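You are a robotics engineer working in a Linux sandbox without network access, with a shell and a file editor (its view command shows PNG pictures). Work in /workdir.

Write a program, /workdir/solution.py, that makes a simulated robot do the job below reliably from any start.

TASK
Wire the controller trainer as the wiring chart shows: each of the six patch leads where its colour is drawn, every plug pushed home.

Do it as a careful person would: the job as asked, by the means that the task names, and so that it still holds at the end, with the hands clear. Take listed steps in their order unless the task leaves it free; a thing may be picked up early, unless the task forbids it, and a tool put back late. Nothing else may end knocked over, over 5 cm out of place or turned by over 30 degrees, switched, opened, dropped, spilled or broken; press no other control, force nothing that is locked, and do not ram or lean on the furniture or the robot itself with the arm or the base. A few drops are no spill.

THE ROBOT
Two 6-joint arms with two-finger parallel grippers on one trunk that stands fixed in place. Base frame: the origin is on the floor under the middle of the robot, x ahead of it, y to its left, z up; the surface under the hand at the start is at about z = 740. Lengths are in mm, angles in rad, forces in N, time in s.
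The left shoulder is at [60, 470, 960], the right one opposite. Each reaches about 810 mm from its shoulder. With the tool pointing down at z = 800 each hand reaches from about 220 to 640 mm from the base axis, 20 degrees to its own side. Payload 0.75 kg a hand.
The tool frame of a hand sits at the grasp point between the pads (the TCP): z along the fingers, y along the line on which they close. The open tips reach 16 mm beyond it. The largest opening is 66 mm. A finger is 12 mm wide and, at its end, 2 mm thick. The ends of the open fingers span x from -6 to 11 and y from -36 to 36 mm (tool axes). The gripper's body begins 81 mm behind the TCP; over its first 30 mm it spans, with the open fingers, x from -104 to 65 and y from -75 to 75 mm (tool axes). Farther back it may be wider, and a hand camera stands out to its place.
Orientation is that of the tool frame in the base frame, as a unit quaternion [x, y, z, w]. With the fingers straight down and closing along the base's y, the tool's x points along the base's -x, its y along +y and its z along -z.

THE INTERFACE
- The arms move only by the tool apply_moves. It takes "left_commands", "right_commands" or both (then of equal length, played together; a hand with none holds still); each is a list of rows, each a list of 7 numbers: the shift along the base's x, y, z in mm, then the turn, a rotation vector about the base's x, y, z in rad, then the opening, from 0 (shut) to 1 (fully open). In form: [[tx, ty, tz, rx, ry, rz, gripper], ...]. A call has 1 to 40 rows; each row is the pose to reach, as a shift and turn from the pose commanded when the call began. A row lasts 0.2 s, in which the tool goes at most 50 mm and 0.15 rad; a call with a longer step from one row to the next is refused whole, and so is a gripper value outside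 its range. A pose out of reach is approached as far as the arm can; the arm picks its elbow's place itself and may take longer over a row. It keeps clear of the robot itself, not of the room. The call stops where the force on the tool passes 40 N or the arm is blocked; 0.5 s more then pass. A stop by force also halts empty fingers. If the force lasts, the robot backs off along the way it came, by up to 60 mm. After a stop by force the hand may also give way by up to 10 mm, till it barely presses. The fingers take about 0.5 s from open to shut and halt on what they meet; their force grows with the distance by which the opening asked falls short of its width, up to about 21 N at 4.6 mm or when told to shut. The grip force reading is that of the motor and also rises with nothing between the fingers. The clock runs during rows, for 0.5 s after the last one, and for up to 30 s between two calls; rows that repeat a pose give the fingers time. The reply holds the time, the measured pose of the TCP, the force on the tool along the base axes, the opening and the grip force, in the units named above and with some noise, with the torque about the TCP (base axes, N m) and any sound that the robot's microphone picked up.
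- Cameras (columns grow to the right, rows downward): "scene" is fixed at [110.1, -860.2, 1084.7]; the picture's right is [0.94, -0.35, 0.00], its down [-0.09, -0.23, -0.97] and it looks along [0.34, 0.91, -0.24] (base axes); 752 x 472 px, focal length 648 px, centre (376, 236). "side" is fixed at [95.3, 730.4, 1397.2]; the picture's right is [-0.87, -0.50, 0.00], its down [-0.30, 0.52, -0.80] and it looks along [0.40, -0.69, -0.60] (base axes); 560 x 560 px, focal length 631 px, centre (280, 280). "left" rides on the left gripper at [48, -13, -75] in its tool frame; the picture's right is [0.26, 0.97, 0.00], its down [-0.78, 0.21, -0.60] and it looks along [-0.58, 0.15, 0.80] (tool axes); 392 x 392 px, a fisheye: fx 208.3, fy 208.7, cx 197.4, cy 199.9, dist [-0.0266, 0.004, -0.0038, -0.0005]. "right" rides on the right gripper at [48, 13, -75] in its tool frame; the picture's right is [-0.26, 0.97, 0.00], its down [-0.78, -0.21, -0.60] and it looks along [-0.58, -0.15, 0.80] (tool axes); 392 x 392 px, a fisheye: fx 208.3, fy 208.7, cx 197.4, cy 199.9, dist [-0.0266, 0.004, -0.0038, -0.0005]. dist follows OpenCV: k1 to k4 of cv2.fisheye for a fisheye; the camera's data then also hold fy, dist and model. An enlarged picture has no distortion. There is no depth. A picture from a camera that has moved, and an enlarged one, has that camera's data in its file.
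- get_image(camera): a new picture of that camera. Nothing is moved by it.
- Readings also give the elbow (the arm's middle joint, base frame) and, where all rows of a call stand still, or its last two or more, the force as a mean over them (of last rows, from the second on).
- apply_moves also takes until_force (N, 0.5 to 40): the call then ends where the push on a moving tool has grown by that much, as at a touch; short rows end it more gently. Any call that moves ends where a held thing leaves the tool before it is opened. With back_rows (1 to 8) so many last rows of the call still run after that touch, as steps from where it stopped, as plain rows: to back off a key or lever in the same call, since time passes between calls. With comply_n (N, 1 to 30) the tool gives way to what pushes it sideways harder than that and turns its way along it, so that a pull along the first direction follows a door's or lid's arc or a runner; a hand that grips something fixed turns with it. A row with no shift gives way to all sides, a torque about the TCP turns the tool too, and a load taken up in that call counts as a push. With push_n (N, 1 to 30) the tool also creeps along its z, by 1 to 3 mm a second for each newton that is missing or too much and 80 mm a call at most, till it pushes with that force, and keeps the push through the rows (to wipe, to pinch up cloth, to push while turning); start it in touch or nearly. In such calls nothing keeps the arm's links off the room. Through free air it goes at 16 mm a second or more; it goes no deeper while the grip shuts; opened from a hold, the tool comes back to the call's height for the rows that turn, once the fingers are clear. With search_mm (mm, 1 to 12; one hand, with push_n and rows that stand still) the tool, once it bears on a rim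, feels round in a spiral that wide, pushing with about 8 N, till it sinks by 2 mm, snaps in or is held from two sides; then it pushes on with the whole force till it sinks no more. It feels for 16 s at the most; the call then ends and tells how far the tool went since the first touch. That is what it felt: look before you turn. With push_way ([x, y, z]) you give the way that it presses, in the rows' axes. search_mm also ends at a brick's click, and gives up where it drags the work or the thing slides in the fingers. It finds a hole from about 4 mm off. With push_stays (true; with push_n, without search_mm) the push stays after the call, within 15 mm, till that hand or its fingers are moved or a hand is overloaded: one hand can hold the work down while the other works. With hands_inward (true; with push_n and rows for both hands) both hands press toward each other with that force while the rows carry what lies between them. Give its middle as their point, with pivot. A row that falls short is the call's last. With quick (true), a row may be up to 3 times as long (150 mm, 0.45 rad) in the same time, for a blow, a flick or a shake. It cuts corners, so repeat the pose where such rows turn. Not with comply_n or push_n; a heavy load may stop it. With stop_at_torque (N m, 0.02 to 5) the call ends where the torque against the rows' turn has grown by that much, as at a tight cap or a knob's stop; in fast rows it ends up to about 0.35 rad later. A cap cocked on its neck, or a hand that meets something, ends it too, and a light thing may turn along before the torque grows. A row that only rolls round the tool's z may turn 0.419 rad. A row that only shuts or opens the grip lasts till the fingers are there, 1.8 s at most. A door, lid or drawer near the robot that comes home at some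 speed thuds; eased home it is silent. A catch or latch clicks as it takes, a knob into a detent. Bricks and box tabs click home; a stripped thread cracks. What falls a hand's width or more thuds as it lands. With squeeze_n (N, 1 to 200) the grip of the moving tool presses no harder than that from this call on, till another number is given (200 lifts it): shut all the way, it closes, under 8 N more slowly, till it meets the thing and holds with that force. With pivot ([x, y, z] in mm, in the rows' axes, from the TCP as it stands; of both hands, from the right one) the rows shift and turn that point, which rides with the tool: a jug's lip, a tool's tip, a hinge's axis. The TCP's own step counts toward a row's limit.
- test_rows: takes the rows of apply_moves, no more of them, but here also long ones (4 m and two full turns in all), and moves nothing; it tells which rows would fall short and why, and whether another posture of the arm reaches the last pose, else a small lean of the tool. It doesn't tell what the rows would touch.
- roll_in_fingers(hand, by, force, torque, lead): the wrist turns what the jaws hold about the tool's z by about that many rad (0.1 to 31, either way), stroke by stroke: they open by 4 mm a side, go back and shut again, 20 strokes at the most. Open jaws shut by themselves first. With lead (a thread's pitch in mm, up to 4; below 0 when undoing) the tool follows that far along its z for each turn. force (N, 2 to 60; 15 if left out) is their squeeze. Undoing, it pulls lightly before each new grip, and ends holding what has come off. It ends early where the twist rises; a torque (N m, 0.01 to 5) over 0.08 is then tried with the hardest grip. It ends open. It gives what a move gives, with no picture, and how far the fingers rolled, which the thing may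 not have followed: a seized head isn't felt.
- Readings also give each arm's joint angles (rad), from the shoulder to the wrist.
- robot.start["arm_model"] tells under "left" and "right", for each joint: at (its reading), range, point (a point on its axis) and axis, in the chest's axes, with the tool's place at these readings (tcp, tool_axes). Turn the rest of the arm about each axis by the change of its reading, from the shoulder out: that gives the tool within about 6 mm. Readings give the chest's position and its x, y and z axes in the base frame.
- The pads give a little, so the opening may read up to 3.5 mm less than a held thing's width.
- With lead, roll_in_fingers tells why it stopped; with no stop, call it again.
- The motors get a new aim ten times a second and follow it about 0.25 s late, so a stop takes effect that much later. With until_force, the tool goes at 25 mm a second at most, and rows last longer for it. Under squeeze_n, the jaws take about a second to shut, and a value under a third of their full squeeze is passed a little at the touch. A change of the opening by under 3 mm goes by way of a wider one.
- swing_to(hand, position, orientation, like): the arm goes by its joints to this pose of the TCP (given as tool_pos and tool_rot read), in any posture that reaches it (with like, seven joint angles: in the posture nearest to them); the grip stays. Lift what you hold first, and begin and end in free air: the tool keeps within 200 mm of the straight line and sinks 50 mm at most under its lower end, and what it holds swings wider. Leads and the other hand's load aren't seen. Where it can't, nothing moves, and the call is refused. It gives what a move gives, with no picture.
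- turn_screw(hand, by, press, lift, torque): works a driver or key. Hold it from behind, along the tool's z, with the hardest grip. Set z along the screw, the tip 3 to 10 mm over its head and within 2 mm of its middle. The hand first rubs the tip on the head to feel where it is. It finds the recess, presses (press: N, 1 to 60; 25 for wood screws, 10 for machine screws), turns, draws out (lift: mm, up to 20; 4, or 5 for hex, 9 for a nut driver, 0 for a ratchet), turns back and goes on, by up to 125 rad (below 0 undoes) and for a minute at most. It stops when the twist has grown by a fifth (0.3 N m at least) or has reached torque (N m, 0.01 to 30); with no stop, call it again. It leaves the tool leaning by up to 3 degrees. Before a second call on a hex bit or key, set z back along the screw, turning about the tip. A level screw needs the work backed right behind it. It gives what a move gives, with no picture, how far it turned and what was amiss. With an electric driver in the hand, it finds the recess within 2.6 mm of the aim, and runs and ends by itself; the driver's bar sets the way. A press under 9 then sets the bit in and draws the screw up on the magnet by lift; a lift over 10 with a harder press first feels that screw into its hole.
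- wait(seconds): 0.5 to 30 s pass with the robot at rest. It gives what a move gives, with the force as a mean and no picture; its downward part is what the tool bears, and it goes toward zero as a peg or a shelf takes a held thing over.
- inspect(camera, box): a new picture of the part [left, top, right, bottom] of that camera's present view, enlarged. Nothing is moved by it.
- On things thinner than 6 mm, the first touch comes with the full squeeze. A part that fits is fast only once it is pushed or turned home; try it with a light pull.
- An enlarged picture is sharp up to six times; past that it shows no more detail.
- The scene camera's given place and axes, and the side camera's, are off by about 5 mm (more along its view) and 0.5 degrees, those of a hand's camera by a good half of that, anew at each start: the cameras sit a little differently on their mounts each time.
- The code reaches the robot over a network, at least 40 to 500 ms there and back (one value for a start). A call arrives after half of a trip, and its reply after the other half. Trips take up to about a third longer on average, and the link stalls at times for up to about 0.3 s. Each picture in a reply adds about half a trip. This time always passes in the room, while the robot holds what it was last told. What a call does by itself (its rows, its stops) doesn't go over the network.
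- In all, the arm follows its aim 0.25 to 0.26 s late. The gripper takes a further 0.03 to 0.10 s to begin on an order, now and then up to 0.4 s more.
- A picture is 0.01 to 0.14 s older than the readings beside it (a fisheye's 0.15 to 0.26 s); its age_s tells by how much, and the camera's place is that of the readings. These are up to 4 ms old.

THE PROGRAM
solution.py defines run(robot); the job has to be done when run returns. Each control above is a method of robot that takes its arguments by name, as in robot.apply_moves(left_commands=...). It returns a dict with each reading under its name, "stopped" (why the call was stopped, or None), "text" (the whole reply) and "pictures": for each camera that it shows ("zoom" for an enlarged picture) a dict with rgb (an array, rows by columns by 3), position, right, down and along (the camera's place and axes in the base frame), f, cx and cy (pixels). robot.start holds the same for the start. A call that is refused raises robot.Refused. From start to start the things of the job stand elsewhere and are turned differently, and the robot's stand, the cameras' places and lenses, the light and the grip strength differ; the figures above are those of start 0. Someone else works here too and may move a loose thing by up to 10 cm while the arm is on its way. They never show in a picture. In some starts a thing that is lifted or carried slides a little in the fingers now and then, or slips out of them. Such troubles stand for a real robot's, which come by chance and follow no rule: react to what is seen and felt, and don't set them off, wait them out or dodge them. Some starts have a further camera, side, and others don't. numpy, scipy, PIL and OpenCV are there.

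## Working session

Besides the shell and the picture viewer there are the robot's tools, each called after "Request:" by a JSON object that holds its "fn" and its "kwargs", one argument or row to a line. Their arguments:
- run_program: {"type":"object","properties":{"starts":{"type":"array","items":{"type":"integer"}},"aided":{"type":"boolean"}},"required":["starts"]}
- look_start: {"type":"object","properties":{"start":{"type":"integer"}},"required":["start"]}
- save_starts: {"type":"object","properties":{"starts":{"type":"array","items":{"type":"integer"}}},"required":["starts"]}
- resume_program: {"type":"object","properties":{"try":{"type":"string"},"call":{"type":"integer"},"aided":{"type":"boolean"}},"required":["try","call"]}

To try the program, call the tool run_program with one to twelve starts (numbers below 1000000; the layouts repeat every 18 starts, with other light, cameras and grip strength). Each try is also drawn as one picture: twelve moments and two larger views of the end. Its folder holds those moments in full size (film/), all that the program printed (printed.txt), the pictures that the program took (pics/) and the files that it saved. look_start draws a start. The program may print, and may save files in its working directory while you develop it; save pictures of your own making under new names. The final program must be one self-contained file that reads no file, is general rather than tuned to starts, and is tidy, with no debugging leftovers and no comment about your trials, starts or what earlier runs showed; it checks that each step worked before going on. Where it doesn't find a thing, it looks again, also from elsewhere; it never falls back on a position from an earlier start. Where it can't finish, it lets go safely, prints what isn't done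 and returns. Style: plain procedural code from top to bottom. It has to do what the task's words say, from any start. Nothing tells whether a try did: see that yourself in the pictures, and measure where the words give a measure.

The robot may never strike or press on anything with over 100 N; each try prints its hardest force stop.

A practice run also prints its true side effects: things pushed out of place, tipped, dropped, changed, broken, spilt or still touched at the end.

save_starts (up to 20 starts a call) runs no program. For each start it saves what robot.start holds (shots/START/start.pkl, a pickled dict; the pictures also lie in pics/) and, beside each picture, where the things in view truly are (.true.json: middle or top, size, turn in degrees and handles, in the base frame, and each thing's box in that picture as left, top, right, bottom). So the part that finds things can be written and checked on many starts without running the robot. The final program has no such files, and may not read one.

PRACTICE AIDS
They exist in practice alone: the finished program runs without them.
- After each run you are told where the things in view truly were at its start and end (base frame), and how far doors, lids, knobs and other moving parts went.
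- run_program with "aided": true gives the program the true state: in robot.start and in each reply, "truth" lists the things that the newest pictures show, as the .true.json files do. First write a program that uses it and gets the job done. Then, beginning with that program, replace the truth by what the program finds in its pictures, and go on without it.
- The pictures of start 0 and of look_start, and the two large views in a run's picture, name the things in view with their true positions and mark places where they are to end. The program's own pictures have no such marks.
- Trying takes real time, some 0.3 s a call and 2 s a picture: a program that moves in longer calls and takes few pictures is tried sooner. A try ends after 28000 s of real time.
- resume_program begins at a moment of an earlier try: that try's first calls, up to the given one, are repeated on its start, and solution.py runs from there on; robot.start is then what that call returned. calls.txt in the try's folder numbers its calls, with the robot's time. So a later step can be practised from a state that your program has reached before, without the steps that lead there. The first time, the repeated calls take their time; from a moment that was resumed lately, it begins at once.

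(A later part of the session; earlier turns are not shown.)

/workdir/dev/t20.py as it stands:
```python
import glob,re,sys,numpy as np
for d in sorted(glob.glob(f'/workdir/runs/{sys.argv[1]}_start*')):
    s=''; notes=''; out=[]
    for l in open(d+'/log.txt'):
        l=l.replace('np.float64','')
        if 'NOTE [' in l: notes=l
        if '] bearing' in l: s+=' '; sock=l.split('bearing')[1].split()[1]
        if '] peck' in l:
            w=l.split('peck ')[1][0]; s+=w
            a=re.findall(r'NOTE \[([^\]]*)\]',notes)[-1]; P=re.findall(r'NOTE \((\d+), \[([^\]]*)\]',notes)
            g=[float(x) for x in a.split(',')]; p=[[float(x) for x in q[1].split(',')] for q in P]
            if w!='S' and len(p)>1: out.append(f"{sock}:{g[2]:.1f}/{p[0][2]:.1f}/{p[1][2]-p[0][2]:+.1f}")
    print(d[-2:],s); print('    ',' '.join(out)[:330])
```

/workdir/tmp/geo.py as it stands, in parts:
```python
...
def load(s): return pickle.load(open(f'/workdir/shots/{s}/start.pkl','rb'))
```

Request:
{"fn": "run_program", "kwargs": {
  "starts": [54,55,56,57,58,62,63,64,66,68,70,71],
  "aided": true
}}

```text
start 54: the program ran to its end; ended at 1991 s after 996 calls; force stops 0; side effects: none; picture: runs/024_start54/film.png
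truly, at the start (base frame, mm): red patch lead middle [368.0, -323.0, 742.0]; red plug middle [447.0, -251.0, 746.0], turned -59.0 degrees; red plug middle [483.0, -278.0, 746.0], turned -62.0 degrees; blue patch lead middle [468.0, 337.0, 742.0]; blue plug middle [566.0, 371.0, 746.0], turned -84.0 degrees; blue plug middle [595.0, 330.0, 746.0], turned -84.0 degrees; black patch lead middle [422.0, -152.0, 742.0]; black plug middle [524.0, -172.0, 746.0], turned -116.0 degrees; black plug middle [527.0, -221.0, 746.0], turned -116.0 degrees; yellow patch lead middle [334.0, 186.0, 742.0]; yellow plug middle [427.0, 232.0, 746.0], turned -76.0 degrees; yellow plug middle [460.0, 196.0, 746.0], turned -76.0 degrees; green patch lead middle [411.0, 262.0, 742.0]; green plug middle [510.0, 279.0, 746.0], turned -86.0 degrees; green plug middle [537.0, 237.0, 746.0], turned -86.0 degrees; white patch lead middle [400.0, -366.0, 757.0]
truly, at the end (base frame, mm): red patch lead middle [444.0, 127.0, 818.0]; red plug middle [427.0, 140.0, 805.0], turned -20.0 degrees; red plug middle [519.0, 136.0, 805.0], turned -88.0 degrees; blue patch lead middle [486.0, 69.0, 832.0]; blue plug middle [517.0, 94.0, 805.0], turned 1.0 degrees; blue plug middle [421.0, 14.0, 805.0], turned -86.0 degrees; black patch lead middle [489.0, 88.0, 836.0]; black plug middle [425.0, 98.0, 805.0], turned 102.0 degrees; black plug middle [513.0, 10.0, 805.0], turned 151.0 degrees; yellow patch lead middle [457.0, -5.0, 831.0]; yellow plug middle [423.0, 56.0, 805.0], turned 121.0 degrees; yellow plug middle [515.0, 52.0, 805.0], turned 67.0 degrees; green patch lead middle [455.0, -74.0, 826.0]; green plug middle [420.0, -28.0, 805.0], turned 179.0 degrees; green plug middle [510.0, -74.0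, 805.0], turned -3.0 degrees; white patch lead middle [470.0, -76.0, 881.0]
All six leads are plugged in as the chart shows.
12 1990 89

start 55: the program ran to its end; ended at 1919 s after 1065 calls; force stops 0; side effects: none; picture: runs/024_start55/film.png
truly, at the start (base frame, mm): red patch lead middle [302.0, -269.0, 743.0]; red plug middle [400.0, -234.0, 746.0], turned -82.0 degrees; red plug middle [428.0, -273.0, 746.0], turned -85.0 degrees; blue patch lead middle [437.0, 350.0, 742.0]; blue plug middle [526.0, 373.0, 746.0], turned -67.0 degrees; blue plug middle [565.0, 343.0, 746.0], turned -67.0 degrees; black patch lead middle [379.0, -157.0, 742.0]; black plug middle [482.0, -168.0, 746.0], turned -109.0 degrees; black plug middle [491.0, -216.0, 746.0], turned -109.0 degrees; yellow patch lead middle [271.0, 228.0, 742.0]; yellow plug middle [375.0, 236.0, 746.0], turned -98.0 degrees; yellow plug middle [392.0, 190.0, 746.0], turned -98.0 degrees; green patch lead middle [308.0, 327.0, 742.0]; green plug middle [411.0, 332.0, 746.0], turned -100.0 degrees; green plug middle [427.0, 286.0, 746.0], turned -100.0 degrees; white patch lead middle [352.0, -321.0, 743.0]
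truly, at the end (base frame, mm): red patch lead middle [417.0, 97.0, 849.0]; red plug middle [455.0, 124.0, 805.0], turned 72.0 degrees; red plug middle [363.0, 124.0, 804.0], turned -16.0 degrees; blue patch lead middle [396.0, 36.0, 832.0]; blue plug middle [456.0, 82.0, 805.0], turned -12.0 degrees; blue plug middle [364.0, -2.0, 805.0], turned -41.0 degrees; black patch lead middle [429.0, 86.0, 834.0]; black plug middle [364.0, 82.0, 805.0], turned -124.0 degrees; black plug middle [456.0, -1.0, 805.0], turned 169.0 degrees; yellow patch lead middle [415.0, -13.0, 823.0]; yellow plug middle [456.0, 40.0, 805.0], turned -1.0 degrees; yellow plug middle [364.0, 40.0, 805.0], turned -32.0 degrees; green patch lead middle [426.0, -101.0, 808.0]; green plug middle [365.0, -45.0, 805.0], turned 104.0 degrees; green plug middle [457.0, -86.0, 805.0], turned -163.0 degrees; white patch lead middle [369.0, -37.0, 821.0]
All six leads are plugged in as the chart shows.
12 1919 97

start 56: the program ran to its end; ended at 1667 s after 847 calls; force stops 0; side effects: none; picture: runs/024_start56/film.png
truly, at the start (base frame, mm): red patch lead middle [294.0, -388.0, 742.0]; red plug middle [363.0, -311.0, 746.0], turned -54.0 degrees; red plug middle [408.0, -332.0, 746.0], turned -54.0 degrees; blue patch lead middle [490.0, 286.0, 742.0]; blue plug middle [565.0, 286.0, 746.0], turned -58.0 degrees; blue plug middle [608.0, 261.0, 746.0], turned -58.0 degrees; black patch lead middle [415.0, -220.0, 742.0]; black plug middle [518.0, -214.0, 746.0], turned -99.0 degrees; black plug middle [535.0, -260.0, 746.0], turned -99.0 degrees; yellow patch lead middle [296.0, 166.0, 742.0]; yellow plug middle [392.0, 204.0, 746.0], turned -81.0 degrees;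 yellow plug middle [423.0, 165.0, 746.0], turned -81.0 degrees; green patch lead middle [389.0, 233.0, 742.0]; green plug middle [485.0, 268.0, 746.0], turned -80.0 degrees; green plug middle [517.0, 230.0, 746.0], turned -80.0 degrees; white patch lead middle [386.0, -370.0, 747.0]
truly, at the end (base frame, mm): red patch lead middle [494.0, 81.0, 831.0]; red plug middle [519.0, 86.0, 805.0], turned -1.0 degrees; red plug middle [427.0, 84.0, 805.0], turned -129.0 degrees; blue patch lead middle [443.0, 15.0, 863.0]; blue plug middle [520.0, 44.0, 805.0], turned 11.0 degrees; blue plug middle [430.0, -42.0, 805.0], turned 150.0 degrees; black patch lead middle [479.0, 25.0, 895.0]; black plug middle [428.0, 42.0, 805.0], turned 124.0 degrees; black plug middle [522.0, -40.0, 805.0], turned 162.0 degrees; yellow patch lead middle [482.0, 17.0, 855.0]; yellow plug middle [521.0, 2.0, 805.0], turned 25.0 degrees; yellow plug middle [429.0, 0.0, 805.0], turned -146.0 degrees; green patch lead middle [500.0, -96.0, 837.0]; green plug middle [524.0, -124.0, 805.0], turned 176.0 degrees; green plug middle [430.0, -84.0, 805.0], turned 69.0 degrees; white patch lead middle [446.0, -75.0, 854.0]
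All six leads are plugged in as the chart shows.
12 1666 77

start 57: the program ran to its end; ended at 1485 s after 825 calls; force stops 0; side effects: none; picture: runs/024_start57/film.png
truly, at the start (base frame, mm): red patch lead middle [470.0, -289.0, 744.0]; red plug middle [558.0, -238.0, 746.0], turned -74.0 degrees; red plug middle [596.0, -267.0, 746.0], turned -76.0 degrees; blue patch lead middle [297.0, 342.0, 742.0]; blue plug middle [387.0, 395.0, 746.0], turned -72.0 degrees; blue plug middle [423.0, 361.0, 746.0], turned -72.0 degrees; black patch lead middle [302.0, -178.0, 742.0]; black plug middle [399.0, -144.0, 746.0], turned -83.0 degrees; black plug middle [428.0, -183.0, 746.0], turned -83.0 degrees; yellow patch lead middle [318.0, 214.0, 742.0]; yellow plug middle [416.0, 249.0, 746.0], turned -83.0 degrees; yellow plug middle [444.0, 210.0, 746.0], turned -83.0 degrees; green patch lead middle [416.0, 283.0, 742.0]; green plug middle [511.0, 325.0, 746.0], turned -78.0 degrees; green plug middle [543.0, 288.0, 746.0], turned -78.0 degrees; white patch lead middle [503.0, -335.0, 742.0]
truly, at the end (base frame, mm): red patch lead middle [498.0, 148.0, 818.0]; red plug middle [512.0, 138.0, 805.0], turned -3.0 degrees; red plug middle [420.0, 140.0, 804.0], turned -109.0 degrees; blue patch lead middle [504.0, 26.0, 862.0]; blue plug middle [510.0, 96.0, 805.0], turned -3.0 degrees; blue plug middle [416.0, 14.0, 805.0], turned 47.0 degrees; black patch lead middle [480.0, 89.0, 854.0]; black plug middle [418.0, 98.0, 805.0], turned 109.0 degrees; black plug middle [508.0, 12.0, 805.0], turned 164.0 degrees; yellow patch lead middle [446.0, 2.0, 832.0]; yellow plug middle [417.0, 56.0, 804.0], turned 152.0 degrees; yellow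 plug middle [509.0, 54.0, 805.0], turned 11.0 degrees; green patch lead middle [513.0, -37.0, 873.0]; green plug middle [505.0, -72.0, 805.0], turned -177.0 degrees; green plug middle [415.0, -28.0, 805.0], turned 46.0 degrees; white patch lead middle [423.0, -9.0, 826.0]
All six leads are plugged in as the chart shows.
12 1485 76

start 58: the program ran to its end; ended at 1996 s after 1005 calls; force stops 0; side effects: none; picture: runs/024_start58/film.png
truly, at the start (base frame, mm): red patch lead middle [256.0, -202.0, 742.0]; red plug middle [359.0, -193.0, 746.0], turned -98.0 degrees; red plug middle [377.0, -238.0, 746.0], turned -98.0 degrees; blue patch lead middle [428.0, 387.0, 742.0]; blue plug middle [528.0, 365.0, 746.0], turned -112.0 degrees; blue plug middle [534.0, 316.0, 746.0], turned -112.0 degrees; black patch lead middle [264.0, -129.0, 742.0]; black plug middle [366.0, -110.0, 746.0], turned -92.0 degrees; black plug middle [388.0, -154.0, 746.0], turned -92.0 degrees; yellow patch lead middle [336.0, 273.0, 742.0]; yellow plug middle [436.0, 301.0, 746.0], turned -87.0 degrees; yellow plug middle [462.0, 259.0, 746.0], turned -87.0 degrees; green patch lead middle [265.0, 385.0, 742.0]; green plug middle [368.0, 383.0, 746.0], turned -103.0 degrees; green plug middle [382.0, 336.0, 746.0], turned -103.0 degrees; white patch lead middle [286.0, -358.0, 742.0]
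truly, at the end (base frame, mm): red patch lead middle [376.0, 167.0, 827.0]; red plug middle [339.0, 181.0, 805.0], turned 29.0 degrees; red plug middle [431.0, 187.0, 805.0], turned -37.0 degrees; blue patch lead middle [439.0, 71.0, 850.0]; blue plug middle [434.0, 145.0, 805.0], turned -39.0 degrees; blue plug middle [348.0, 55.0, 805.0], turned 11.0 degrees; black patch lead middle [402.0, 151.0, 846.0]; black plug middle [342.0, 139.0, 805.0], turned -121.0 degrees; black plug middle [440.0, 62.0, 805.0], turned 169.0 degrees; yellow patch lead middle [417.0, 56.0, 825.0]; yellow plug middle [437.0, 104.0, 805.0], turned 117.0 degrees; yellow plug middle [345.0, 97.0, 805.0], turned -12.0 degrees; green patch lead middle [415.0, 7.0, 836.0]; green plug middle [446.0, -22.0, 805.0], turned -175.0 degrees; green plug middle [351.0, 13.0, 805.0], turned 95.0 degrees; white patch lead middle [356.0, 31.0, 827.0]
All six leads are plugged in as the chart shows.
12 1995 78

start 62: the program ran to its end; ended at 2098 s after 1011 calls; force stops 1, the hardest at 42 N; side effects: none; picture: runs/024_start62/film.png
truly, at the start (base frame, mm): red patch lead middle [442.0, -403.0, 744.0]; red plug middle [522.0, -338.0, 746.0], turned -62.0 degrees; red plug middle [564.0, -368.0, 746.0], turned -66.0 degrees; blue patch lead middle [348.0, 333.0, 742.0]; blue plug middle [451.0, 346.0, 746.0], turned -95.0 degrees; blue plug middle [471.0, 301.0, 746.0], turned -95.0 degrees; black patch lead middle [286.0, -350.0, 742.0]; black plug middle [360.0, -278.0, 746.0], turned -58.0 degrees; black plug middle [403.0, -302.0, 746.0], turned -58.0 degrees; yellow patch lead middle [341.0, 118.0, 742.0]; yellow plug middle [442.0, 142.0, 746.0], turned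 -89.0 degrees; yellow plug middle [466.0, 99.0, 746.0], turned -89.0 degrees; green patch lead middle [456.0, 192.0, 742.0]; green plug middle [549.0, 238.0, 746.0], turned -76.0 degrees; green plug middle [582.0, 202.0, 746.0], turned -76.0 degrees; white patch lead middle [464.0, -409.0, 743.0]
truly, at the end (base frame, mm): red patch lead middle [470.0, 50.0, 817.0]; red plug middle [516.0, 40.0, 805.0], turned -169.0 degrees; red plug middle [424.0, 41.0, 805.0], turned -103.0 degrees; blue patch lead middle [447.0, -4.0, 831.0]; blue plug middle [516.0, -2.0, 805.0], turned 15.0 degrees; blue plug middle [423.0, -85.0, 805.0], turned -91.0 degrees; black patch lead middle [468.0, -90.0, 826.0]; black plug middle [424.0, -1.0, 805.0], turned 120.0 degrees; black plug middle [515.0, -86.0, 805.0], turned 168.0 degrees; yellow patch lead middle [432.0, -12.0, 829.0]; yellow plug middle [516.0, -44.0, 805.0], turned 59.0 degrees; yellow plug middle [424.0, -43.0, 805.0], turned -94.0 degrees; green patch lead middle [508.0, -180.0, 823.0]; green plug middle [514.0, -170.0, 805.0], turned -176.0 degrees; green plug middle [423.0, -127.0, 804.0], turned 46.0 degrees; white patch lead middle [435.0, -161.0, 822.0]
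All six leads are plugged in as the chart shows.
12 2096 93

start 63: the program ran to its end; ended at 1522 s after 856 calls; force stops 0; side effects: none; picture: runs/024_start63/film.png
truly, at the start (base frame, mm): red patch lead middle [278.0, -293.0, 742.0]; red plug middle [365.0, -237.0, 746.0], turned -70.0 degrees; red plug middle [402.0, -270.0, 746.0], turned -70.0 degrees; blue patch lead middle [458.0, 318.0, 742.0]; blue plug middle [539.0, 345.0, 746.0], turned -55.0 degrees; blue plug middle [583.0, 323.0, 746.0], turned -55.0 degrees; black patch lead middle [344.0, -207.0, 742.0]; black plug middle [441.0, -171.0, 746.0], turned -82.0 degrees; black plug middle [470.0, -210.0, 746.0], turned -82.0 degrees; yellow patch lead middle [397.0, 218.0, 742.0]; yellow plug middle [500.0, 232.0, 746.0], turned -95.0 degrees; yellow plug middle [521.0, 187.0, 746.0], turned -95.0 degrees; green patch lead middle [305.0, 237.0, 743.0]; green plug middle [386.0, 299.0, 746.0], turned -64.0 degrees; green plug middle [426.0, 273.0, 746.0], turned -67.0 degrees; white patch lead middle [374.0, -421.0, 742.0]
truly, at the end (base frame, mm): red patch lead middle [404.0, 112.0, 829.0]; red plug middle [360.0, 122.0, 805.0], turned 19.0 degrees; red plug middle [452.0, 116.0, 805.0], turned -19.0 degrees; blue patch lead middle [385.0, 44.0, 830.0]; blue plug middle [449.0, 74.0, 805.0], turned -13.0 degrees; blue plug middle [352.0, -4.0, 805.0], turned 38.0 degrees; black patch lead middle [426.0, 62.0, 860.0]; black plug middle [358.0, 80.0, 805.0], turned -139.0 degrees; black plug middle [444.0, -10.0, 805.0], turned -176.0 degrees; yellow patch lead middle [403.0, -17.0, 824.0]; yellow plug middle [447.0, 32.0, 805.0], turned -7.0 degrees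; yellow plug middle [355.0, 38.0, 805.0], turned -31.0 degrees; green patch lead middle [431.0, -101.0, 830.0]; green plug middle [439.0, -93.0, 805.0], turned -156.0 degrees; green plug middle [349.0, -46.0, 805.0], turned -5.0 degrees; white patch lead middle [358.0, -24.0, 829.0]
All six leads are plugged in as the chart shows.
12 1522 81

start 64: the program ran to its end; ended at 1880 s after 941 calls; force stops 1, the hardest at 43 N; side effects: none; picture: runs/024_start64/film.png
truly, at the start (base frame, mm): red patch lead middle [382.0, -286.0, 742.0]; red plug middle [478.0, -249.0, 746.0], turned -82.0 degrees; red plug middle [508.0, -288.0, 746.0], turned -82.0 degrees; blue patch lead middle [502.0, 415.0, 742.0]; blue plug middle [596.0, 372.0, 746.0], turned -128.0 degrees; blue plug middle [588.0, 323.0, 746.0], turned -128.0 degrees; black patch lead middle [272.0, -212.0, 742.0]; black plug middle [361.0, -159.0, 746.0], turned -72.0 degrees; black plug middle [397.0, -193.0, 746.0], turned -72.0 degrees; yellow patch lead middle [386.0, 206.0, 742.0]; yellow plug middle [484.0, 237.0, 746.0], turned -85.0 degrees; yellow plug middle [512.0, 196.0, 746.0], turned -85.0 degrees; green patch lead middle [303.0, 266.0, 742.0]; green plug middle [397.0, 309.0, 746.0], turned -78.0 degrees; green plug middle [430.0, 272.0, 746.0], turned -78.0 degrees; white patch lead middle [351.0, -347.0, 742.0]
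truly, at the end (base frame, mm): red patch lead middle [453.0, 130.0, 833.0]; red plug middle [395.0, 117.0, 805.0], turned 75.0 degrees; red plug middle [487.0, 119.0, 805.0], turned -9.0 degrees; blue patch lead middle [445.0, 82.0, 852.0]; blue plug middle [488.0, 77.0, 805.0], turned 1.0 degrees; blue plug middle [398.0, -8.0, 805.0], turned 33.0 degrees; black patch lead middle [466.0, 76.0, 834.0]; black plug middle [396.0, 75.0, 805.0], turned 107.0 degrees; black plug middle [490.0, -7.0, 805.0], turned 168.0 degrees; yellow patch lead middle [458.0, -13.0, 824.0]; yellow plug middle [489.0, 35.0, 805.0], turned 87.0 degrees; yellow plug middle [397.0, 33.0, 805.0], turned 50.0 degrees; green patch lead middle [465.0, -107.0, 811.0]; green plug middle [491.0, -91.0, 805.0], turned -177.0 degrees; green plug middle [398.0, -51.0, 805.0], turned 3.0 degrees; white patch lead middle [406.0, -37.0, 823.0]
All six leads are plugged in as the chart shows.
12 1880 90

start 66: the program ran to its end; ended at 2320 s after 1203 calls; force stops 1, the hardest at 40 N; side effects: none; picture: runs/024_start66/film.png
truly, at the start (base frame, mm): red patch lead middle [436.0, -433.0, 742.0]; red plug middle [537.0, -408.0, 746.0], turned -89.0 degrees; red plug middle [562.0, -451.0, 746.0], turned -89.0 degrees; blue patch lead middle [418.0, 176.0, 742.0]; blue plug middle [512.0, 218.0, 746.0], turned -79.0 degrees; blue plug middle [544.0, 181.0, 746.0], turned -79.0 degrees; black patch lead middle [357.0, -384.0, 742.0]; black plug middle [448.0, -334.0, 746.0], turned -74.0 degrees; black plug middle [483.0, -369.0, 746.0], turned -74.0 degrees; yellow patch lead middle [334.0, -8.0, 743.0]; yellow plug middle [408.0, 65.0, 746.0], turned -59.0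 degrees; yellow plug middle [451.0, 40.0, 746.0], turned -61.0 degrees; green patch lead middle [442.0, 36.0, 742.0]; green plug middle [531.0, 88.0, 746.0], turned -73.0 degrees; green plug middle [567.0, 54.0, 746.0], turned -73.0 degrees; white patch lead middle [455.0, -573.0, 742.0]
truly, at the end (base frame, mm): red patch lead middle [521.0, 115.0, 750.0]; red plug middle [629.0, 178.0, 746.0], turned 147.0 degrees; red plug middle [460.0, 147.0, 746.0], turned 2.0 degrees; blue patch lead middle [532.0, 81.0, 755.0]; blue plug middle [398.0, 100.0, 746.0], turned -141.0 degrees; blue plug middle [589.0, 112.0, 746.0], turned -156.0 degrees; black patch lead middle [489.0, -31.0, 828.0]; black plug middle [424.0, -46.0, 805.0], turned 124.0 degrees; black plug middle [523.0, -122.0, 805.0], turned -169.0 degrees; yellow patch lead middle [469.0, -21.0, 831.0]; yellow plug middle [519.0, -80.0, 806.0], turned 177.0 degrees; yellow plug middle [428.0, -87.0, 805.0], turned -73.0 degrees; green patch lead middle [429.0, 46.0, 742.0]; green plug middle [524.0, 88.0, 746.0], turned -74.0 degrees; green plug middle [555.0, 51.0, 746.0], turned -80.0 degrees; white patch lead middle [464.0, -196.0, 902.0]
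Not done: no red plug is surely home in socket 1; no red plug is surely home in socket 7; no blue plug is surely home in socket 2; no blue plug is surely home in socket 10; no green plug is surely home in socket 6; no green plug is surely home in socket 11
6 2320 126

start 68: the program ran to its end; ended at 1944 s after 895 calls; force stops 0; side effects: none; picture: runs/024_start68/film.png
truly, at the start (base frame, mm): red patch lead middle [491.0, -372.0, 744.0]; red plug middle [565.0, -301.0, 746.0], turned -61.0 degrees; red plug middle [607.0, -327.0, 746.0], turned -61.0 degrees; blue patch lead middle [278.0, 325.0, 742.0]; blue plug middle [378.0, 352.0, 746.0], turned -88.0 degrees; blue plug middle [404.0, 309.0, 746.0], turned -88.0 degrees; black patch lead middle [364.0, -353.0, 742.0]; black plug middle [457.0, -308.0, 746.0], turned -77.0 degrees; black plug middle [490.0, -344.0, 746.0], turned -77.0 degrees; yellow patch lead middle [415.0, 82.0, 742.0]; yellow plug middle [509.0, 125.0, 746.0], turned -78.0 degrees; yellow plug middle [541.0, 88.0, 746.0], turned -78.0 degrees; green patch lead middle [454.0, 166.0, 742.0]; green plug middle [526.0, 241.0, 746.0], turned -57.0 degrees; green plug middle [570.0, 218.0, 746.0], turned -57.0 degrees; white patch lead middle [267.0, -480.0, 742.0]
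truly, at the end (base frame, mm): red patch lead middle [455.0, -30.0, 883.0]; red plug middle [487.0, 15.0, 805.0], turned -172.0 degrees; red plug middle [395.0, 14.0, 805.0], turned 161.0 degrees; blue patch lead middle [482.0, -99.0, 851.0]; blue plug middle [487.0, -27.0, 805.0], turned 14.0 degrees; blue plug middle [396.0, -112.0, 805.0], turned 65.0 degrees; black patch lead middle [419.0, -101.0, 813.0]; black plug middle [395.0, -28.0, 805.0], turned 170.0 degrees; black plug middle [488.0, -111.0, 805.0], turned -160.0 degrees; yellow patch lead middle [449.0, -123.0, 830.0]; yellow plug middle [488.0, -69.0, 805.0], turned 17.0 degrees; yellow plug middle [396.0, -70.0, 805.0], turned -72.0 degrees; green patch lead middle [474.0, -185.0, 824.0]; green plug middle [489.0, -195.0, 805.0], turned 154.0 degrees; green plug middle [397.0, -155.0, 806.0], turned 19.0 degrees; white patch lead middle [408.0, -129.0, 836.0]
All six leads are plugged in as the chart shows.
12 1943 86

start 70: the program ran to its end; ended at 1715 s after 861 calls; force stops 0; side effects: none; picture: runs/024_start70/film.png
truly, at the start (base frame, mm): red patch lead middle [495.0, -239.0, 742.0]; red plug middle [582.0, -185.0, 746.0], turned -71.0 degrees; red plug middle [619.0, -217.0, 746.0], turned -71.0 degrees; blue patch lead middle [511.0, 306.0, 747.0]; blue plug middle [574.0, 386.0, 746.0], turned -54.0 degrees; blue plug middle [619.0, 366.0, 746.0], turned -54.0 degrees; black patch lead middle [382.0, -132.0, 742.0]; black plug middle [487.0, -134.0, 746.0], turned -106.0 degrees; black plug middle [498.0, -182.0, 746.0], turned -106.0 degrees; yellow patch lead middle [345.0, 194.0, 742.0]; yellow plug middle [438.0, 240.0, 746.0], turned -76.0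 degrees; yellow plug middle [471.0, 204.0, 746.0], turned -76.0 degrees; green patch lead middle [402.0, 338.0, 742.0]; green plug middle [505.0, 333.0, 746.0], turned -106.0 degrees; green plug middle [516.0, 285.0, 746.0], turned -106.0 degrees; white patch lead middle [448.0, -416.0, 742.0]
truly, at the end (base frame, mm): red patch lead middle [427.0, 171.0, 815.0]; red plug middle [363.0, 138.0, 805.0], turned -60.0 degrees; red plug middle [455.0, 137.0, 805.0], turned -26.0 degrees; blue patch lead middle [370.0, 55.0, 875.0]; blue plug middle [454.0, 95.0, 805.0], turned -156.0 degrees; blue plug middle [362.0, 12.0, 805.0], turned -81.0 degrees; black patch lead middle [394.0, 58.0, 899.0]; black plug middle [362.0, 96.0, 805.0], turned -135.0 degrees; black plug middle [454.0, 11.0, 805.0], turned 176.0 degrees; yellow patch lead middle [423.0, 2.0, 825.0]; yellow plug middle [454.0, 53.0, 805.0], turned 94.0 degrees; yellow plug middle [362.0, 54.0, 805.0], turned -29.0 degrees; green patch lead middle [417.0, -70.0, 832.0]; green plug middle [361.0, -31.0, 805.0], turned -135.0 degrees; green plug middle [453.0, -73.0, 805.0], turned -165.0 degrees; white patch lead middle [425.0, -49.0, 839.0]
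All six leads are plugged in as the chart shows.
12 1715 86

start 71: the program ran to its end; ended at 2234 s after 1132 calls; force stops 0; side effects: none; picture: runs/024_start71/film.png
truly, at the start (base frame, mm): red patch lead middle [434.0, -285.0, 742.0]; red plug middle [533.0, -253.0, 746.0], turned -85.0 degrees; red plug middle [561.0, -293.0, 746.0], turned -85.0 degrees; blue patch lead middle [284.0, 381.0, 742.0]; blue plug middle [386.0, 400.0, 746.0], turned -92.0 degrees; blue plug middle [408.0, 357.0, 746.0], turned -92.0 degrees; black patch lead middle [313.0, -248.0, 742.0]; black plug middle [393.0, -183.0, 746.0], turned -63.0 degrees; black plug middle [434.0, -210.0, 746.0], turned -63.0 degrees; yellow patch lead middle [288.0, 228.0, 742.0]; yellow plug middle [389.0, 250.0, 746.0], turned -90.0 degrees; yellow plug middle [413.0, 207.0, 746.0], turned -91.0 degrees; green patch lead middle [436.0, 210.0, 742.0]; green plug middle [511.0, 280.0, 746.0], turned -60.0 degrees; green plug middle [554.0, 255.0, 746.0], turned -60.0 degrees; white patch lead middle [389.0, -360.0, 742.0]
truly, at the end (base frame, mm): red patch lead middle [457.0, 124.0, 821.0]; red plug middle [414.0, 128.0, 805.0], turned 82.0 degrees; red plug middle [505.0, 136.0, 804.0], turned -3.0 degrees; blue patch lead middle [431.0, 45.0, 825.0]; blue plug middle [509.0, 94.0, 805.0], turned -4.0 degrees; blue plug middle [425.0, 2.0, 805.0], turned -34.0 degrees; black patch lead middle [428.0, 16.0, 822.0]; black plug middle [417.0, 86.0, 805.0], turned -129.0 degrees; black plug middle [517.0, 11.0, 805.0], turned -103.0 degrees; yellow patch lead middle [480.0, -7.0, 827.0]; yellow plug middle [513.0, 52.0, 805.0], turned 86.0 degrees; yellow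 plug middle [421.0, 44.0, 805.0], turned -78.0 degrees; green patch lead middle [466.0, -61.0, 823.0]; green plug middle [524.0, -73.0, 805.0], turned -91.0 degrees; green plug middle [429.0, -40.0, 805.0], turned 4.0 degrees; white patch lead middle [501.0, -63.0, 843.0]
All six leads are plugged in as the chart shows.
12 2232 95
```

```bash
cd /workdir/dev; cat brief.py; python brief.py 024_start66 | cut -c1-200 | grep -v -E "^\S+ \S+( #[0-9]+\])? (aim|socket|held|sweep|contact)" | head -230
```

```text
import re,sys,glob
for f in sorted(glob.glob(f'/workdir/runs/{sys.argv[1]}/log.txt')):
    print('==',f.split('/')[-2]); cur=[]; t0=0
    for l in open(f):
        m=re.match(r'\[(\d+) (\d+)s(?: #(\d+))?\] (\w+|=====)(.*)',l)
        if not m: cur.append(l.strip()[:100]); continue
        n,t,k,w,rest=m.groups(); rest=re.sub(r'\s+',' ',rest).replace('[ ','[').strip()
        if w=='plan':
            x=rest.split('}')[1].split(); cur.append(f"P{rest.split()[1]}(c{x[0]} s{x[1]} {x[2][0]})")
        elif w=='move':
            v=re.findall(r'-?\d+\.?\d*',rest); cur.append('M'+(f"{rest[0]}{float(v[0]):.0f}>{float(v[4]):.0f},{float(v[5]):.0f}@{float(v[7]):.0f}" if v else '-'))
        elif w=='confirm':
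            x=rest.split(); p=float(rest.split('pitch ')[1].split()[0]); cur.append(('x'+k if float(x[1])<=.65 else 'c'+(f'{p:.0f}' if abs(p)>8 else '')))
        elif w=='tracked':
            v=list(map(float,re.findall(r'-?\d+\.?\d*',rest)))
            if abs(v[0])+abs(v[1])>4 or v[-1]<.39 or v[-2]<3: cur.append(f'T({v[0]:.0f},{v[1]:.0f},{v[5]:.0f}deg,{v[-2]},{v[-1]})')
        elif w=='peck': cur.append('k'+rest.split()[0])
        elif w=='grip': cur.append('G'+rest.split()[0])
        elif w=='down':
            v=list(map(float,re.findall(r'-?\d+\.?\d*',rest)))
            if sum(a*a for a in v[:3])>16: cur.append(f'DOWN{v[:3]}'.replace(' ',''))
        elif w=='push': cur.append('SNAP' if 'snap' in rest else 'z'+re.findall(r'-?\d+\.?\d*',rest)[3].split('.')[0])
        elif w=='STOPPED' and 'sank' not in rest and 'felt' not in rest and 'search' not in rest: cur.append('!'+n+rest.split('): ')[-1][:22].replace(' ','_'))
        elif w=='laid' and float(rest.split()[0])<9: cur.append('LAID-EMPTY')
        elif w in('lost','none','regrasp','shifted','doubt','Traceback','sweep','unplug','tug'): cur.append(w+rest[:25])
        elif w=='=====':
            s=' '.join(cur); s=re.sub(r'(x\d+)( x\d+)+( x\d+)',lambda m:m.group(1)+'..'+m.group(3).strip(),s)
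            print(f' {n} +{int(t)-t0}s {rest}: {s}'[:230]); cur=[]; t0=int(t)
        if 'joint path' in rest: cur.append('JP')
    if cur: print('  ',' '.join(cur)[:600])
== 024_start66
 75 +241s surveyed: 
 126 +83s yellow 0 1: c c P2(c2.7 s-57 r) c c G11.3 kmiss kSNAP
 148 +53s yellow 1 1: c16 P8(c4.9 s0 l) Ml90>351,24@80 c16 c16 G10.9
 169 +46s yellow 2 1: c P8(c4.6 s0 r) Mr90>346,-56@80 c c G10.9
 209 +69s yellow 3 2: c P8(c3.2 s0 r) c c G11.1 kSNAP
 253 +68s black 0 3: c c P3(c1.4 s-21 r) c c G10.9 kSNAP
 275 +48s black 1 3: c P7(c3.3 s0 r) Mr90>468,-354@100 c27 c G11.1
 314 +59s black 2 4: c P7(c0.4 s0 r) c c G10.9 kSNAP
 339 +55s blue 0 4: c c P1(c1.6 s17 l) Ml65>415,96@20 c c G10.9
 382 +69s blue 1 4: x61 c c P1(c1.7 s-9 l) c c DOWN[-0.8,0.8,-4.3] G10.8 Ml51>536,114@0
 428 +93s blue 2 4: c c P1(c1.6 s-47 l) c c DOWN[-0.8,2.3,-4.8] G11.5 Ml51>455,93@0
 474 +94s blue 3 4: T(2,2,0deg,5.2,0.75) c c P1(c1.6 s-34 l) c c G11.1 Ml51>346,-94@-40
 521 +95s blue 4 4: c c16 P1(c2.5 s-86 l) c c G10.8 Ml51>575,111@-20
 584 +146s blue 5 4: c c x128 c x130 c x132..x134 c c x137 x138 Ml50>614,84@-60 c c regraspNone 15.44176559454998
 629 +83s blue 6 4: c c29 P1(c5.1 s-18 l) c20 c24 G10.8 Ml46>413,71@-20
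 648 +37s blue 7 4: c c P1(c4.8 s-100 l) c c regraspNone 19.00654130279243
 664 +33s blue 8 4: c c P1(c7.2 s-97 l) c c regraspNone 20.545272620041953
 679 +34s blue 9 4: c c P1(c7.6 s-97 l) c c regraspNone 20.828910168869015
 705 +57s blue 10 4: c c P1(c12.3 s-99 l) Ml90>348,-15@-80 c c DOWN[2.7,-1.2,-5.1] G10.9
 752 +79s blue 11 5: c c P1(c8.7 s-98 r) c c G10.9 kSNAP
 777 +56s blue 12 5: c P9(c8.0 s0 l) Ml65>413,71@20 c JP c G10.6
 802 +48s blue 13 4: c unplug1 0.7 Ml51>576,112@-20 !795the_force_on_the_tool_
 935 +183s white 0 4: T(-13,31,7deg,7.1,0.81) x191..x239 c x241..x256 c10 P4(c0.5 s128 r) Mr90>446,-350@0 c c G10.9
 982 +75s white 1 5: c x261..x263 c P4(c1.2 s-19 r) c c G10.8 kSNAP
 1000 +27s white 2 5: c20 P11(c1.5 s0 r) c21 c23 G3.2 lost3.2
 1046 +70s white 3 6: c14 P11(c0.8 s0 r) c15 c16 G10.9 kSNAP
 1070 +50s red 0 6: c c Mr90>338,38@80 c c G10.9
 1093 +48s red 1 6: c c Ml65>610,158@0 c c G0.0 lost0.0
 1119 +59s red 2 6: c c Ml65>609,158@-20 c c G0.0 lost0.0
 1147 +63s red 3 6: c c Ml65>610,158@0 c c DOWN[1.7,1.3,-4.4] G10.8
 1191 +77s red 4 6: c c P0(c0.9 s-44 l) c c G10.6 Ml56>491,149@-100
```

```bash
cd /workdir/dev; grep -h friction /workdir/runs/024_*/log.txt | cut -c1-120; python t20.py 024 | cut -c1-220; grep -H STOPPED /workdir/runs/024_*/log.txt | cut -c1-250
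```

```text
[6 11s] friction left [ 6.3  6.7 -0.1 -1.3  3.7  0. ] [ 2.  19.3  5.   2.   2.   2. ]
[12 22s] friction right [ 4.8 -3.7 -1.5  6.1 -1.6 -8.3] [ 2.  18.3  5.   2.   2.   2. ]
[6 10s] friction left [11.9  7.2  3.3  5.1  2.9  1.2] [ 2.  20.6  5.   2.   2.   2. ]
[12 20s] friction right [ 7.4  3.6  1.5 -2.5  3.7  5.2] [ 2. 20.  5.  2.  2.  2.]
[6 10s] friction left [8.  6.7 1.9 0.2 0.1 2. ] [ 2.  19.5  5.   2.   2.   2. ]
[12 21s] friction right [ 1.6 -3.8 -2.8  2.1  1.6 -6.2] [ 2.  18.3  5.   2.   2.   2. ]
[6 9s] friction left [ 4.2  0.3  2.1 -3.6 -4.8  0.8] [ 2.  18.3  5.   2.   2.   2. ]
[12 19s] friction right [8.7 6.6 4.1 3.5 0.6 1.4] [ 2.  20.2  5.   2.   2.   2. ]
[6 11s] friction left [ 4.8 -0.7  1.4  2.8  1.4  1.7] [ 2.  19.9  5.   2.   2.   2. ]
[12 22s] friction right [7.6 5.6 3.7 3.6 2.  2.7] [ 2.  20.5  5.   2.   2.   2. ]
[6 11s] friction left [20.1 14.8 10.  11.6  4.   6.1] [ 2. 23.  5.  2.  2.  2.]
[12 22s] friction right [-0.1 -7.5 -3.6 -4.6 -2.9 -3.3] [ 2.  17.2  5.   2.   2.   2. ]
[6 10s] friction left [14.4  7.5  3.2  7.2 10.3  8.1] [ 2.  22.6  5.   2.   2.   2. ]
[12 20s] friction right [ 8.4  6.  -1.5 -3.2  1.7 -2.3] [ 2.  18.3  5.   2.   2.   2. ]
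[6 10s] friction left [ 7.9  1.  -5.  -2.5  1.9 -1.1] [ 2.  18.2  5.   2.   2.   2. ]
[12 21s] friction right [ 3.3  0.1  2.  -1.4 -0.3  3. ] [ 2.  19.4  5.   2.   2.   2. ]
[6 10s] friction left [ 8.8  6.3  8.6 14.8  9.2 11.4] [ 2.  24.5  5.   2.   2.   2. ]
[12 20s] friction right [-0.2 -6.9 -4.9 -5.3 -3.2 -0. ] [ 2.  17.3  5.   2.   2.   2. ]
[6 11s] friction left [ 5.1  8.  11.   4.4  7.   4. ] [ 2.  22.3  5.   2.   2.   2. ]
[12 22s] friction right [-3.1 -9.2 -9.2 -8.3 -6.5 -8.2] [ 2. 15.  5.  2.  2.  2.]
[6 11s] friction left [ 0.7 -2.7 -2.1 -3.3  1.1  1.5] [ 2.  18.7  5.   2.   2.   2. ]
[12 21s] friction right [8.6 3.1 0.2 2.5 6.2 7.5] [ 2. 21.  5.  2.  2.  2.]
[6 11s] friction left [ 4.3 -0.4  1.9 -4.6 -2.1  3.9] [ 2.  18.9  5.   2.   2.   2. ]
[12 21s] friction right [ 7.6  3.9  3.1 -1.2 -0.6 -2.3] [ 2.  18.9  5.   2.   2.   2. ]
54  S S mmS S S S mmS S   S S mS mmmmS
     3:-0.5/-1.2/+0.0 3:1.0/-0.1/+0.0 4:0.3/-1.6/-0.1 4:1.1/-0.3/+0.2 5:-1.5/-0.8/+0.4 10:0.5/-0.2/-1.8 10:2.1/-0.2/+0.1 10:0.2/-0.3/+0.2 10:0.5/-0.5/+0.5
55  S S S mS S S S S mmmmm mmmmm S S S S
     7:-0.5/-0.1/+0.0 0:-1.1/-0.1/+0.0 0:0.1/-0.6/+0.1 0:-0.1/-0.5/+0.0 0:0.2/-0.3/+0.1 0:0.0/-0.5/+0.1 0:-0.9/-0.1/+0.0 0:-0.2/-0.3/+0.2 0:0.2/-0.3/+0.2 0:0.1/-0.2/+0.2 0:-0.0/-0.8/+0.1
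56  S S S S S S mmS S S S S S
     4:0.4/-3.0/+0.2 4:0.8/-0.2/+0.1
57  S S S S S S mmmS S S S S S
     4:-0.1/-1.6/+0.6 4:1.7/-0.8/+0.7 4:-0.3/-0.9/+0.6
58  S S S S S S S mmS mmmmj mS S S mS S S
     4:-0.3/-0.7/+0.3 4:-0.8/-0.7/+0.3 4:-0.7/-0.4/+0.3 4:0.5/-0.8/+0.4 4:-0.3/-0.7/+0.5 4:0.4/-0.8/+0.4 4:-0.8/-6.0/+0.1 4:0.2/-0.5/+0.3 6:-1.9/-0.2/+0.0
62  mS S S S S S mmS S mS S S S S
     2:0.5/-0.7/+0.5 4:-0.7/-0.7/-0.1 4:1.5/-0.1/-0.2 0:-0.4/-1.1/+0.6
63  S S S S S S S S S S S S
     
64  S S mS S S S S S S S mS S
     3:-0.8/-0.8/+0.2 5:-0.6/-0.8/+0.2
66  mS S S S           S S S  
     2:-0.2/-0.4/+0.2
68  S S S S S S S S mmS S S S
     0:-0.4/-0.5/+0.4 0:0.7/-1.8/+0.1
70  S S S S S S S S S S S S
     
71  S S S S S S S S S S S S S mS mmmmS
     10:0.8/-3.0/+0.7 10:-1.4/-0.5/+0.4 10:0.2/-0.8/+0.5 10:-0.5/-1.0/+1.0 10:2.2/-2.8/+0.8
/workdir/runs/024_start62/log.txt:[151 391s] STOPPED stopped in row 6 (left hand): the force on the tool passed its limit at 42 N (the readings are from after the stop); the commanded pose is now the measured one
/workdir/runs/024_start62/log.txt:[655 1380s] STOPPED stopped in row 4 (right hand): the held thing left the tool; the commanded pose is now the measured one
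/workdir/runs/024_start64/log.txt:[143 373s] STOPPED stopped in row 6 (left hand): the force on the tool passed its limit at 43 N (the readings are from after the stop); the commanded pose is now the measured one
/workdir/runs/024_start66/log.txt:[795 1631s] STOPPED stopped in row 4 (left hand): the force on the tool passed its limit at 40 N (the readings are from after the stop); the commanded pose is now the measured one
```

```bash
cd /workdir/dev; awk -F'[[ ]' '$2>=339 && $2<=430' /workdir/runs/024_start66/log.txt | cut -c1-260; grep -E "trainer|friction" /workdir/runs/024_start66/log.txt | cut -c1-200; python - <<'EOF'
import pickle,numpy as np
np.set_printoptions(precision=3,suppress=True)
s=pickle.load(open('/workdir/runs/024_start66/state_339.pkl','rb')); print(s['offsets'],s['panel'],s['chart'])
EOF
```

```text
[339 722s] ===== blue 0 4
[342 726s #61] confirm blue 0.62 [514.  206.4 748.7] 178.0 pitch 4.0 slid -0.3
[343 726s #62] confirm blue 1.0 [429.2  83.3 748. ] -34.0 pitch 1.0 slid 0.4
[346 730s #63] confirm blue 0.96 [516.5 209.4 748. ] 1.0 pitch 1.0 slid 0.3
[346 730s] plan blue 1 {'left': 1.6, 'right': 4.3} 1.7 -9 left [ 51. 180.   0.   0.]
[350 738s #64] confirm blue 0.99 [516.9 207.4 747.9] 1.0 pitch -1.0 slid -0.4
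[352 741s #65] confirm blue 1.0 [516.5 207.9 747.8] 1.0 pitch -0.0 slid -0.1
[354 745s] down [-0.8  0.8 -4.3] [ 0.4 -0.5  0.2] [1.2, -0.8, -2.1] grasp [ 51. 180.   0.   0.] 0 pinch 0 NOTE 0.8 NOTE 2.5
[355 746s] grip 10.8 [27.3 -0.  32.7] 51.0
[357 749s #66] held 0.44 0.82 [29.  -0.5 32.6] 51.4 -1.6 24
[357 749s] bearing left 1 1.6 -60.0 [0. 0. 0.]
[360 758s #67] socket 0.12 0.5 [-6.5  9.9  9.6] [  1.9 -14.4   3.4]
[361 758s #68] held 0.63 0.61 [29.2 -0.3 32.7] 51.5 -1.4 24
[363 761s #69] socket 0.09 0.5 [-3.7  1.1  2.8] [ 1.1 -2.5  0.6]
[364 761s #70] held 0.56 0.57 [29.2 -0.4 32.6] 51.5 -2.1 24
[366 764s #71] held 0.71 0.77 [29.5 -0.3 31.8] 52.3 -0.1 24
[367 764s #72] tipping [1.0, 0.53, 0.64, 0.67, 0.66, 0.65, 0.62, 0.53, 0.55, 0.53]
[367 764s] bearing left 1 2.2 -69.0 [0. 0. 0.]
[370 769s #73] socket 0.12 0.6 [-6.6 15.7 12.3] [ 1.3 -5.1  3.2]
[371 769s #74] held 0.84 0.98 [29.5 -0.2 31.7] 52.3 0.1 24
[373 772s #75] socket 0.12 0.8 [-2.2  2.8  3.6] [ 1.4 -0.4  0.7]
[374 772s #76] held 0.75 0.62 [29.5 -0.  31.7] 52.3 -0.2 24
[375 775s] move left [ 51. 180.   0.   0.] [536.  114.  747.7] 0.0 []
[377 786s] laid 10.8 [533.6 116.4 751.1]
[382 791s] ===== blue 1 4
[385 804s #77] tracked [ 0.3 -0.4  1.9] [-1.1 -0.2 -0. ] 4.6 0.74
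[389 812s #78] confirm blue 0.94 [522.6 112.7 747.8] 30.0 pitch -0.0 slid 0.1
[390 812s #79] confirm blue 0.88 [423.9  49.2 749.1] 18.0 pitch 5.0 slid 0.8
[390 812s] plan blue 1 {'left': 1.6, 'right': 4.3} 1.6 -47 left [ 51. 180.   0.   0.]
[395 830s #80] confirm blue 0.89 [419.2  49.8 748.6] 18.0 pitch -4.0 slid 0.5
[397 832s #81] confirm blue 0.94 [417.8  49.9 749. ] 17.0 pitch 5.0 slid 0.2
[400 839s] down [-0.8  2.3 -4.8] [ 0.2 -0.  -0. ] [2.2, -3.4, -2.0] grasp [ 51. 180.   0.   0.] 0 pinch 0 NOTE 2.5 NOTE 2.0 NOTE 3.7
[401 840s] grip 11.5 [29.4  0.  32.2] 51.0
[403 842s #82] held 0.43 0.9 [32.5 -0.8 32.5] 52.1 -1.6 24
[403 842s] bearing left 1 1.6 -60.0 [0. 0. 0.]
[406 851s #83] socket 0.09 0.7 [ 1.9 -3.7 -5. ] [ -7.9 -48.5   1.4]
[407 851s #84] held 0.79 0.84 [32.6 -0.6 32.5] 52.2 -1.2 24
[409 853s #85] socket 0.19 0.5 [ 1.8 -0.9  1.3] [ 0.7 -1.6  0.5]
[410 853s #86] held 0.46 0.68 [32.6 -0.3 32.5] 52.3 -0.2 24
[412 857s #87] held 0.87 0.87 [32.6 -0.7 32.5] 52.1 -1.5 24
[413 857s #88] tipping [0.95, 0.48, 0.5, 0.57, 0.68, 0.6, 0.61, 0.54, 0.47, 0.53]
[413 857s] bearing left 1 2.2 -69.0 [0. 0. 0.]
[416 862s #89] socket 0.12 0.5 [-7.1 19.6 17.5] [ 4.1 -6.3  3.4]
[417 862s #90] held 0.82 0.96 [32.6 -0.5 32.5] 52.4 0.0 24
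[419 865s #91] socket 0.16 0.8 [ 4.1 -7.4 -6.3] [ -3.3 -21.7  -0.4]
[420 865s #92] held 0.59 0.6 [32.7 -0.7 32.5] 52.4 -0.4 24
[421 868s] move left [ 51. 180.   0.   0.] [454.9  93.1 747.7] 0.0 []
[423 878s] laid 10.8 [453.   94.5 751.5]
[428 884s] ===== blue 2 4
[6 10s] friction left [ 8.8  6.3  8.6 14.8  9.2 11.4] [ 2.  24.5  5.   2.   2.   2. ]
[12 20s] friction right [-0.2 -6.9 -4.9 -5.3 -3.2 -0. ] [ 2.  17.3  5.   2.   2.   2. ]
[49 156s] trainer [ 491.6 -144.5  791.7]
{'left': array([-0.005,  0.025, -0.039,  0.032, -0.004,  0.034,  6.009, -0.413,
       -6.634]), 'right': array([-0.019, -0.001, -0.005,  0.003,  0.019, -0.011,  4.449, -1.07 ,
        0.292])} (array([ 490.829, -143.844,  791.69 ]), array([[ 0.998,  0.059,  0.   ],
       [-0.059,  0.998,  0.   ],
       [ 0.   ,  0.   ,  1.   ]])) (array([743.045, -70.488, 871.726]), array([[ 0.497,  0.003, -0.868],
       [-0.002,  1.   ,  0.002],
       [ 0.868,  0.   ,  0.497]]), array([158, 218,  14]))
```

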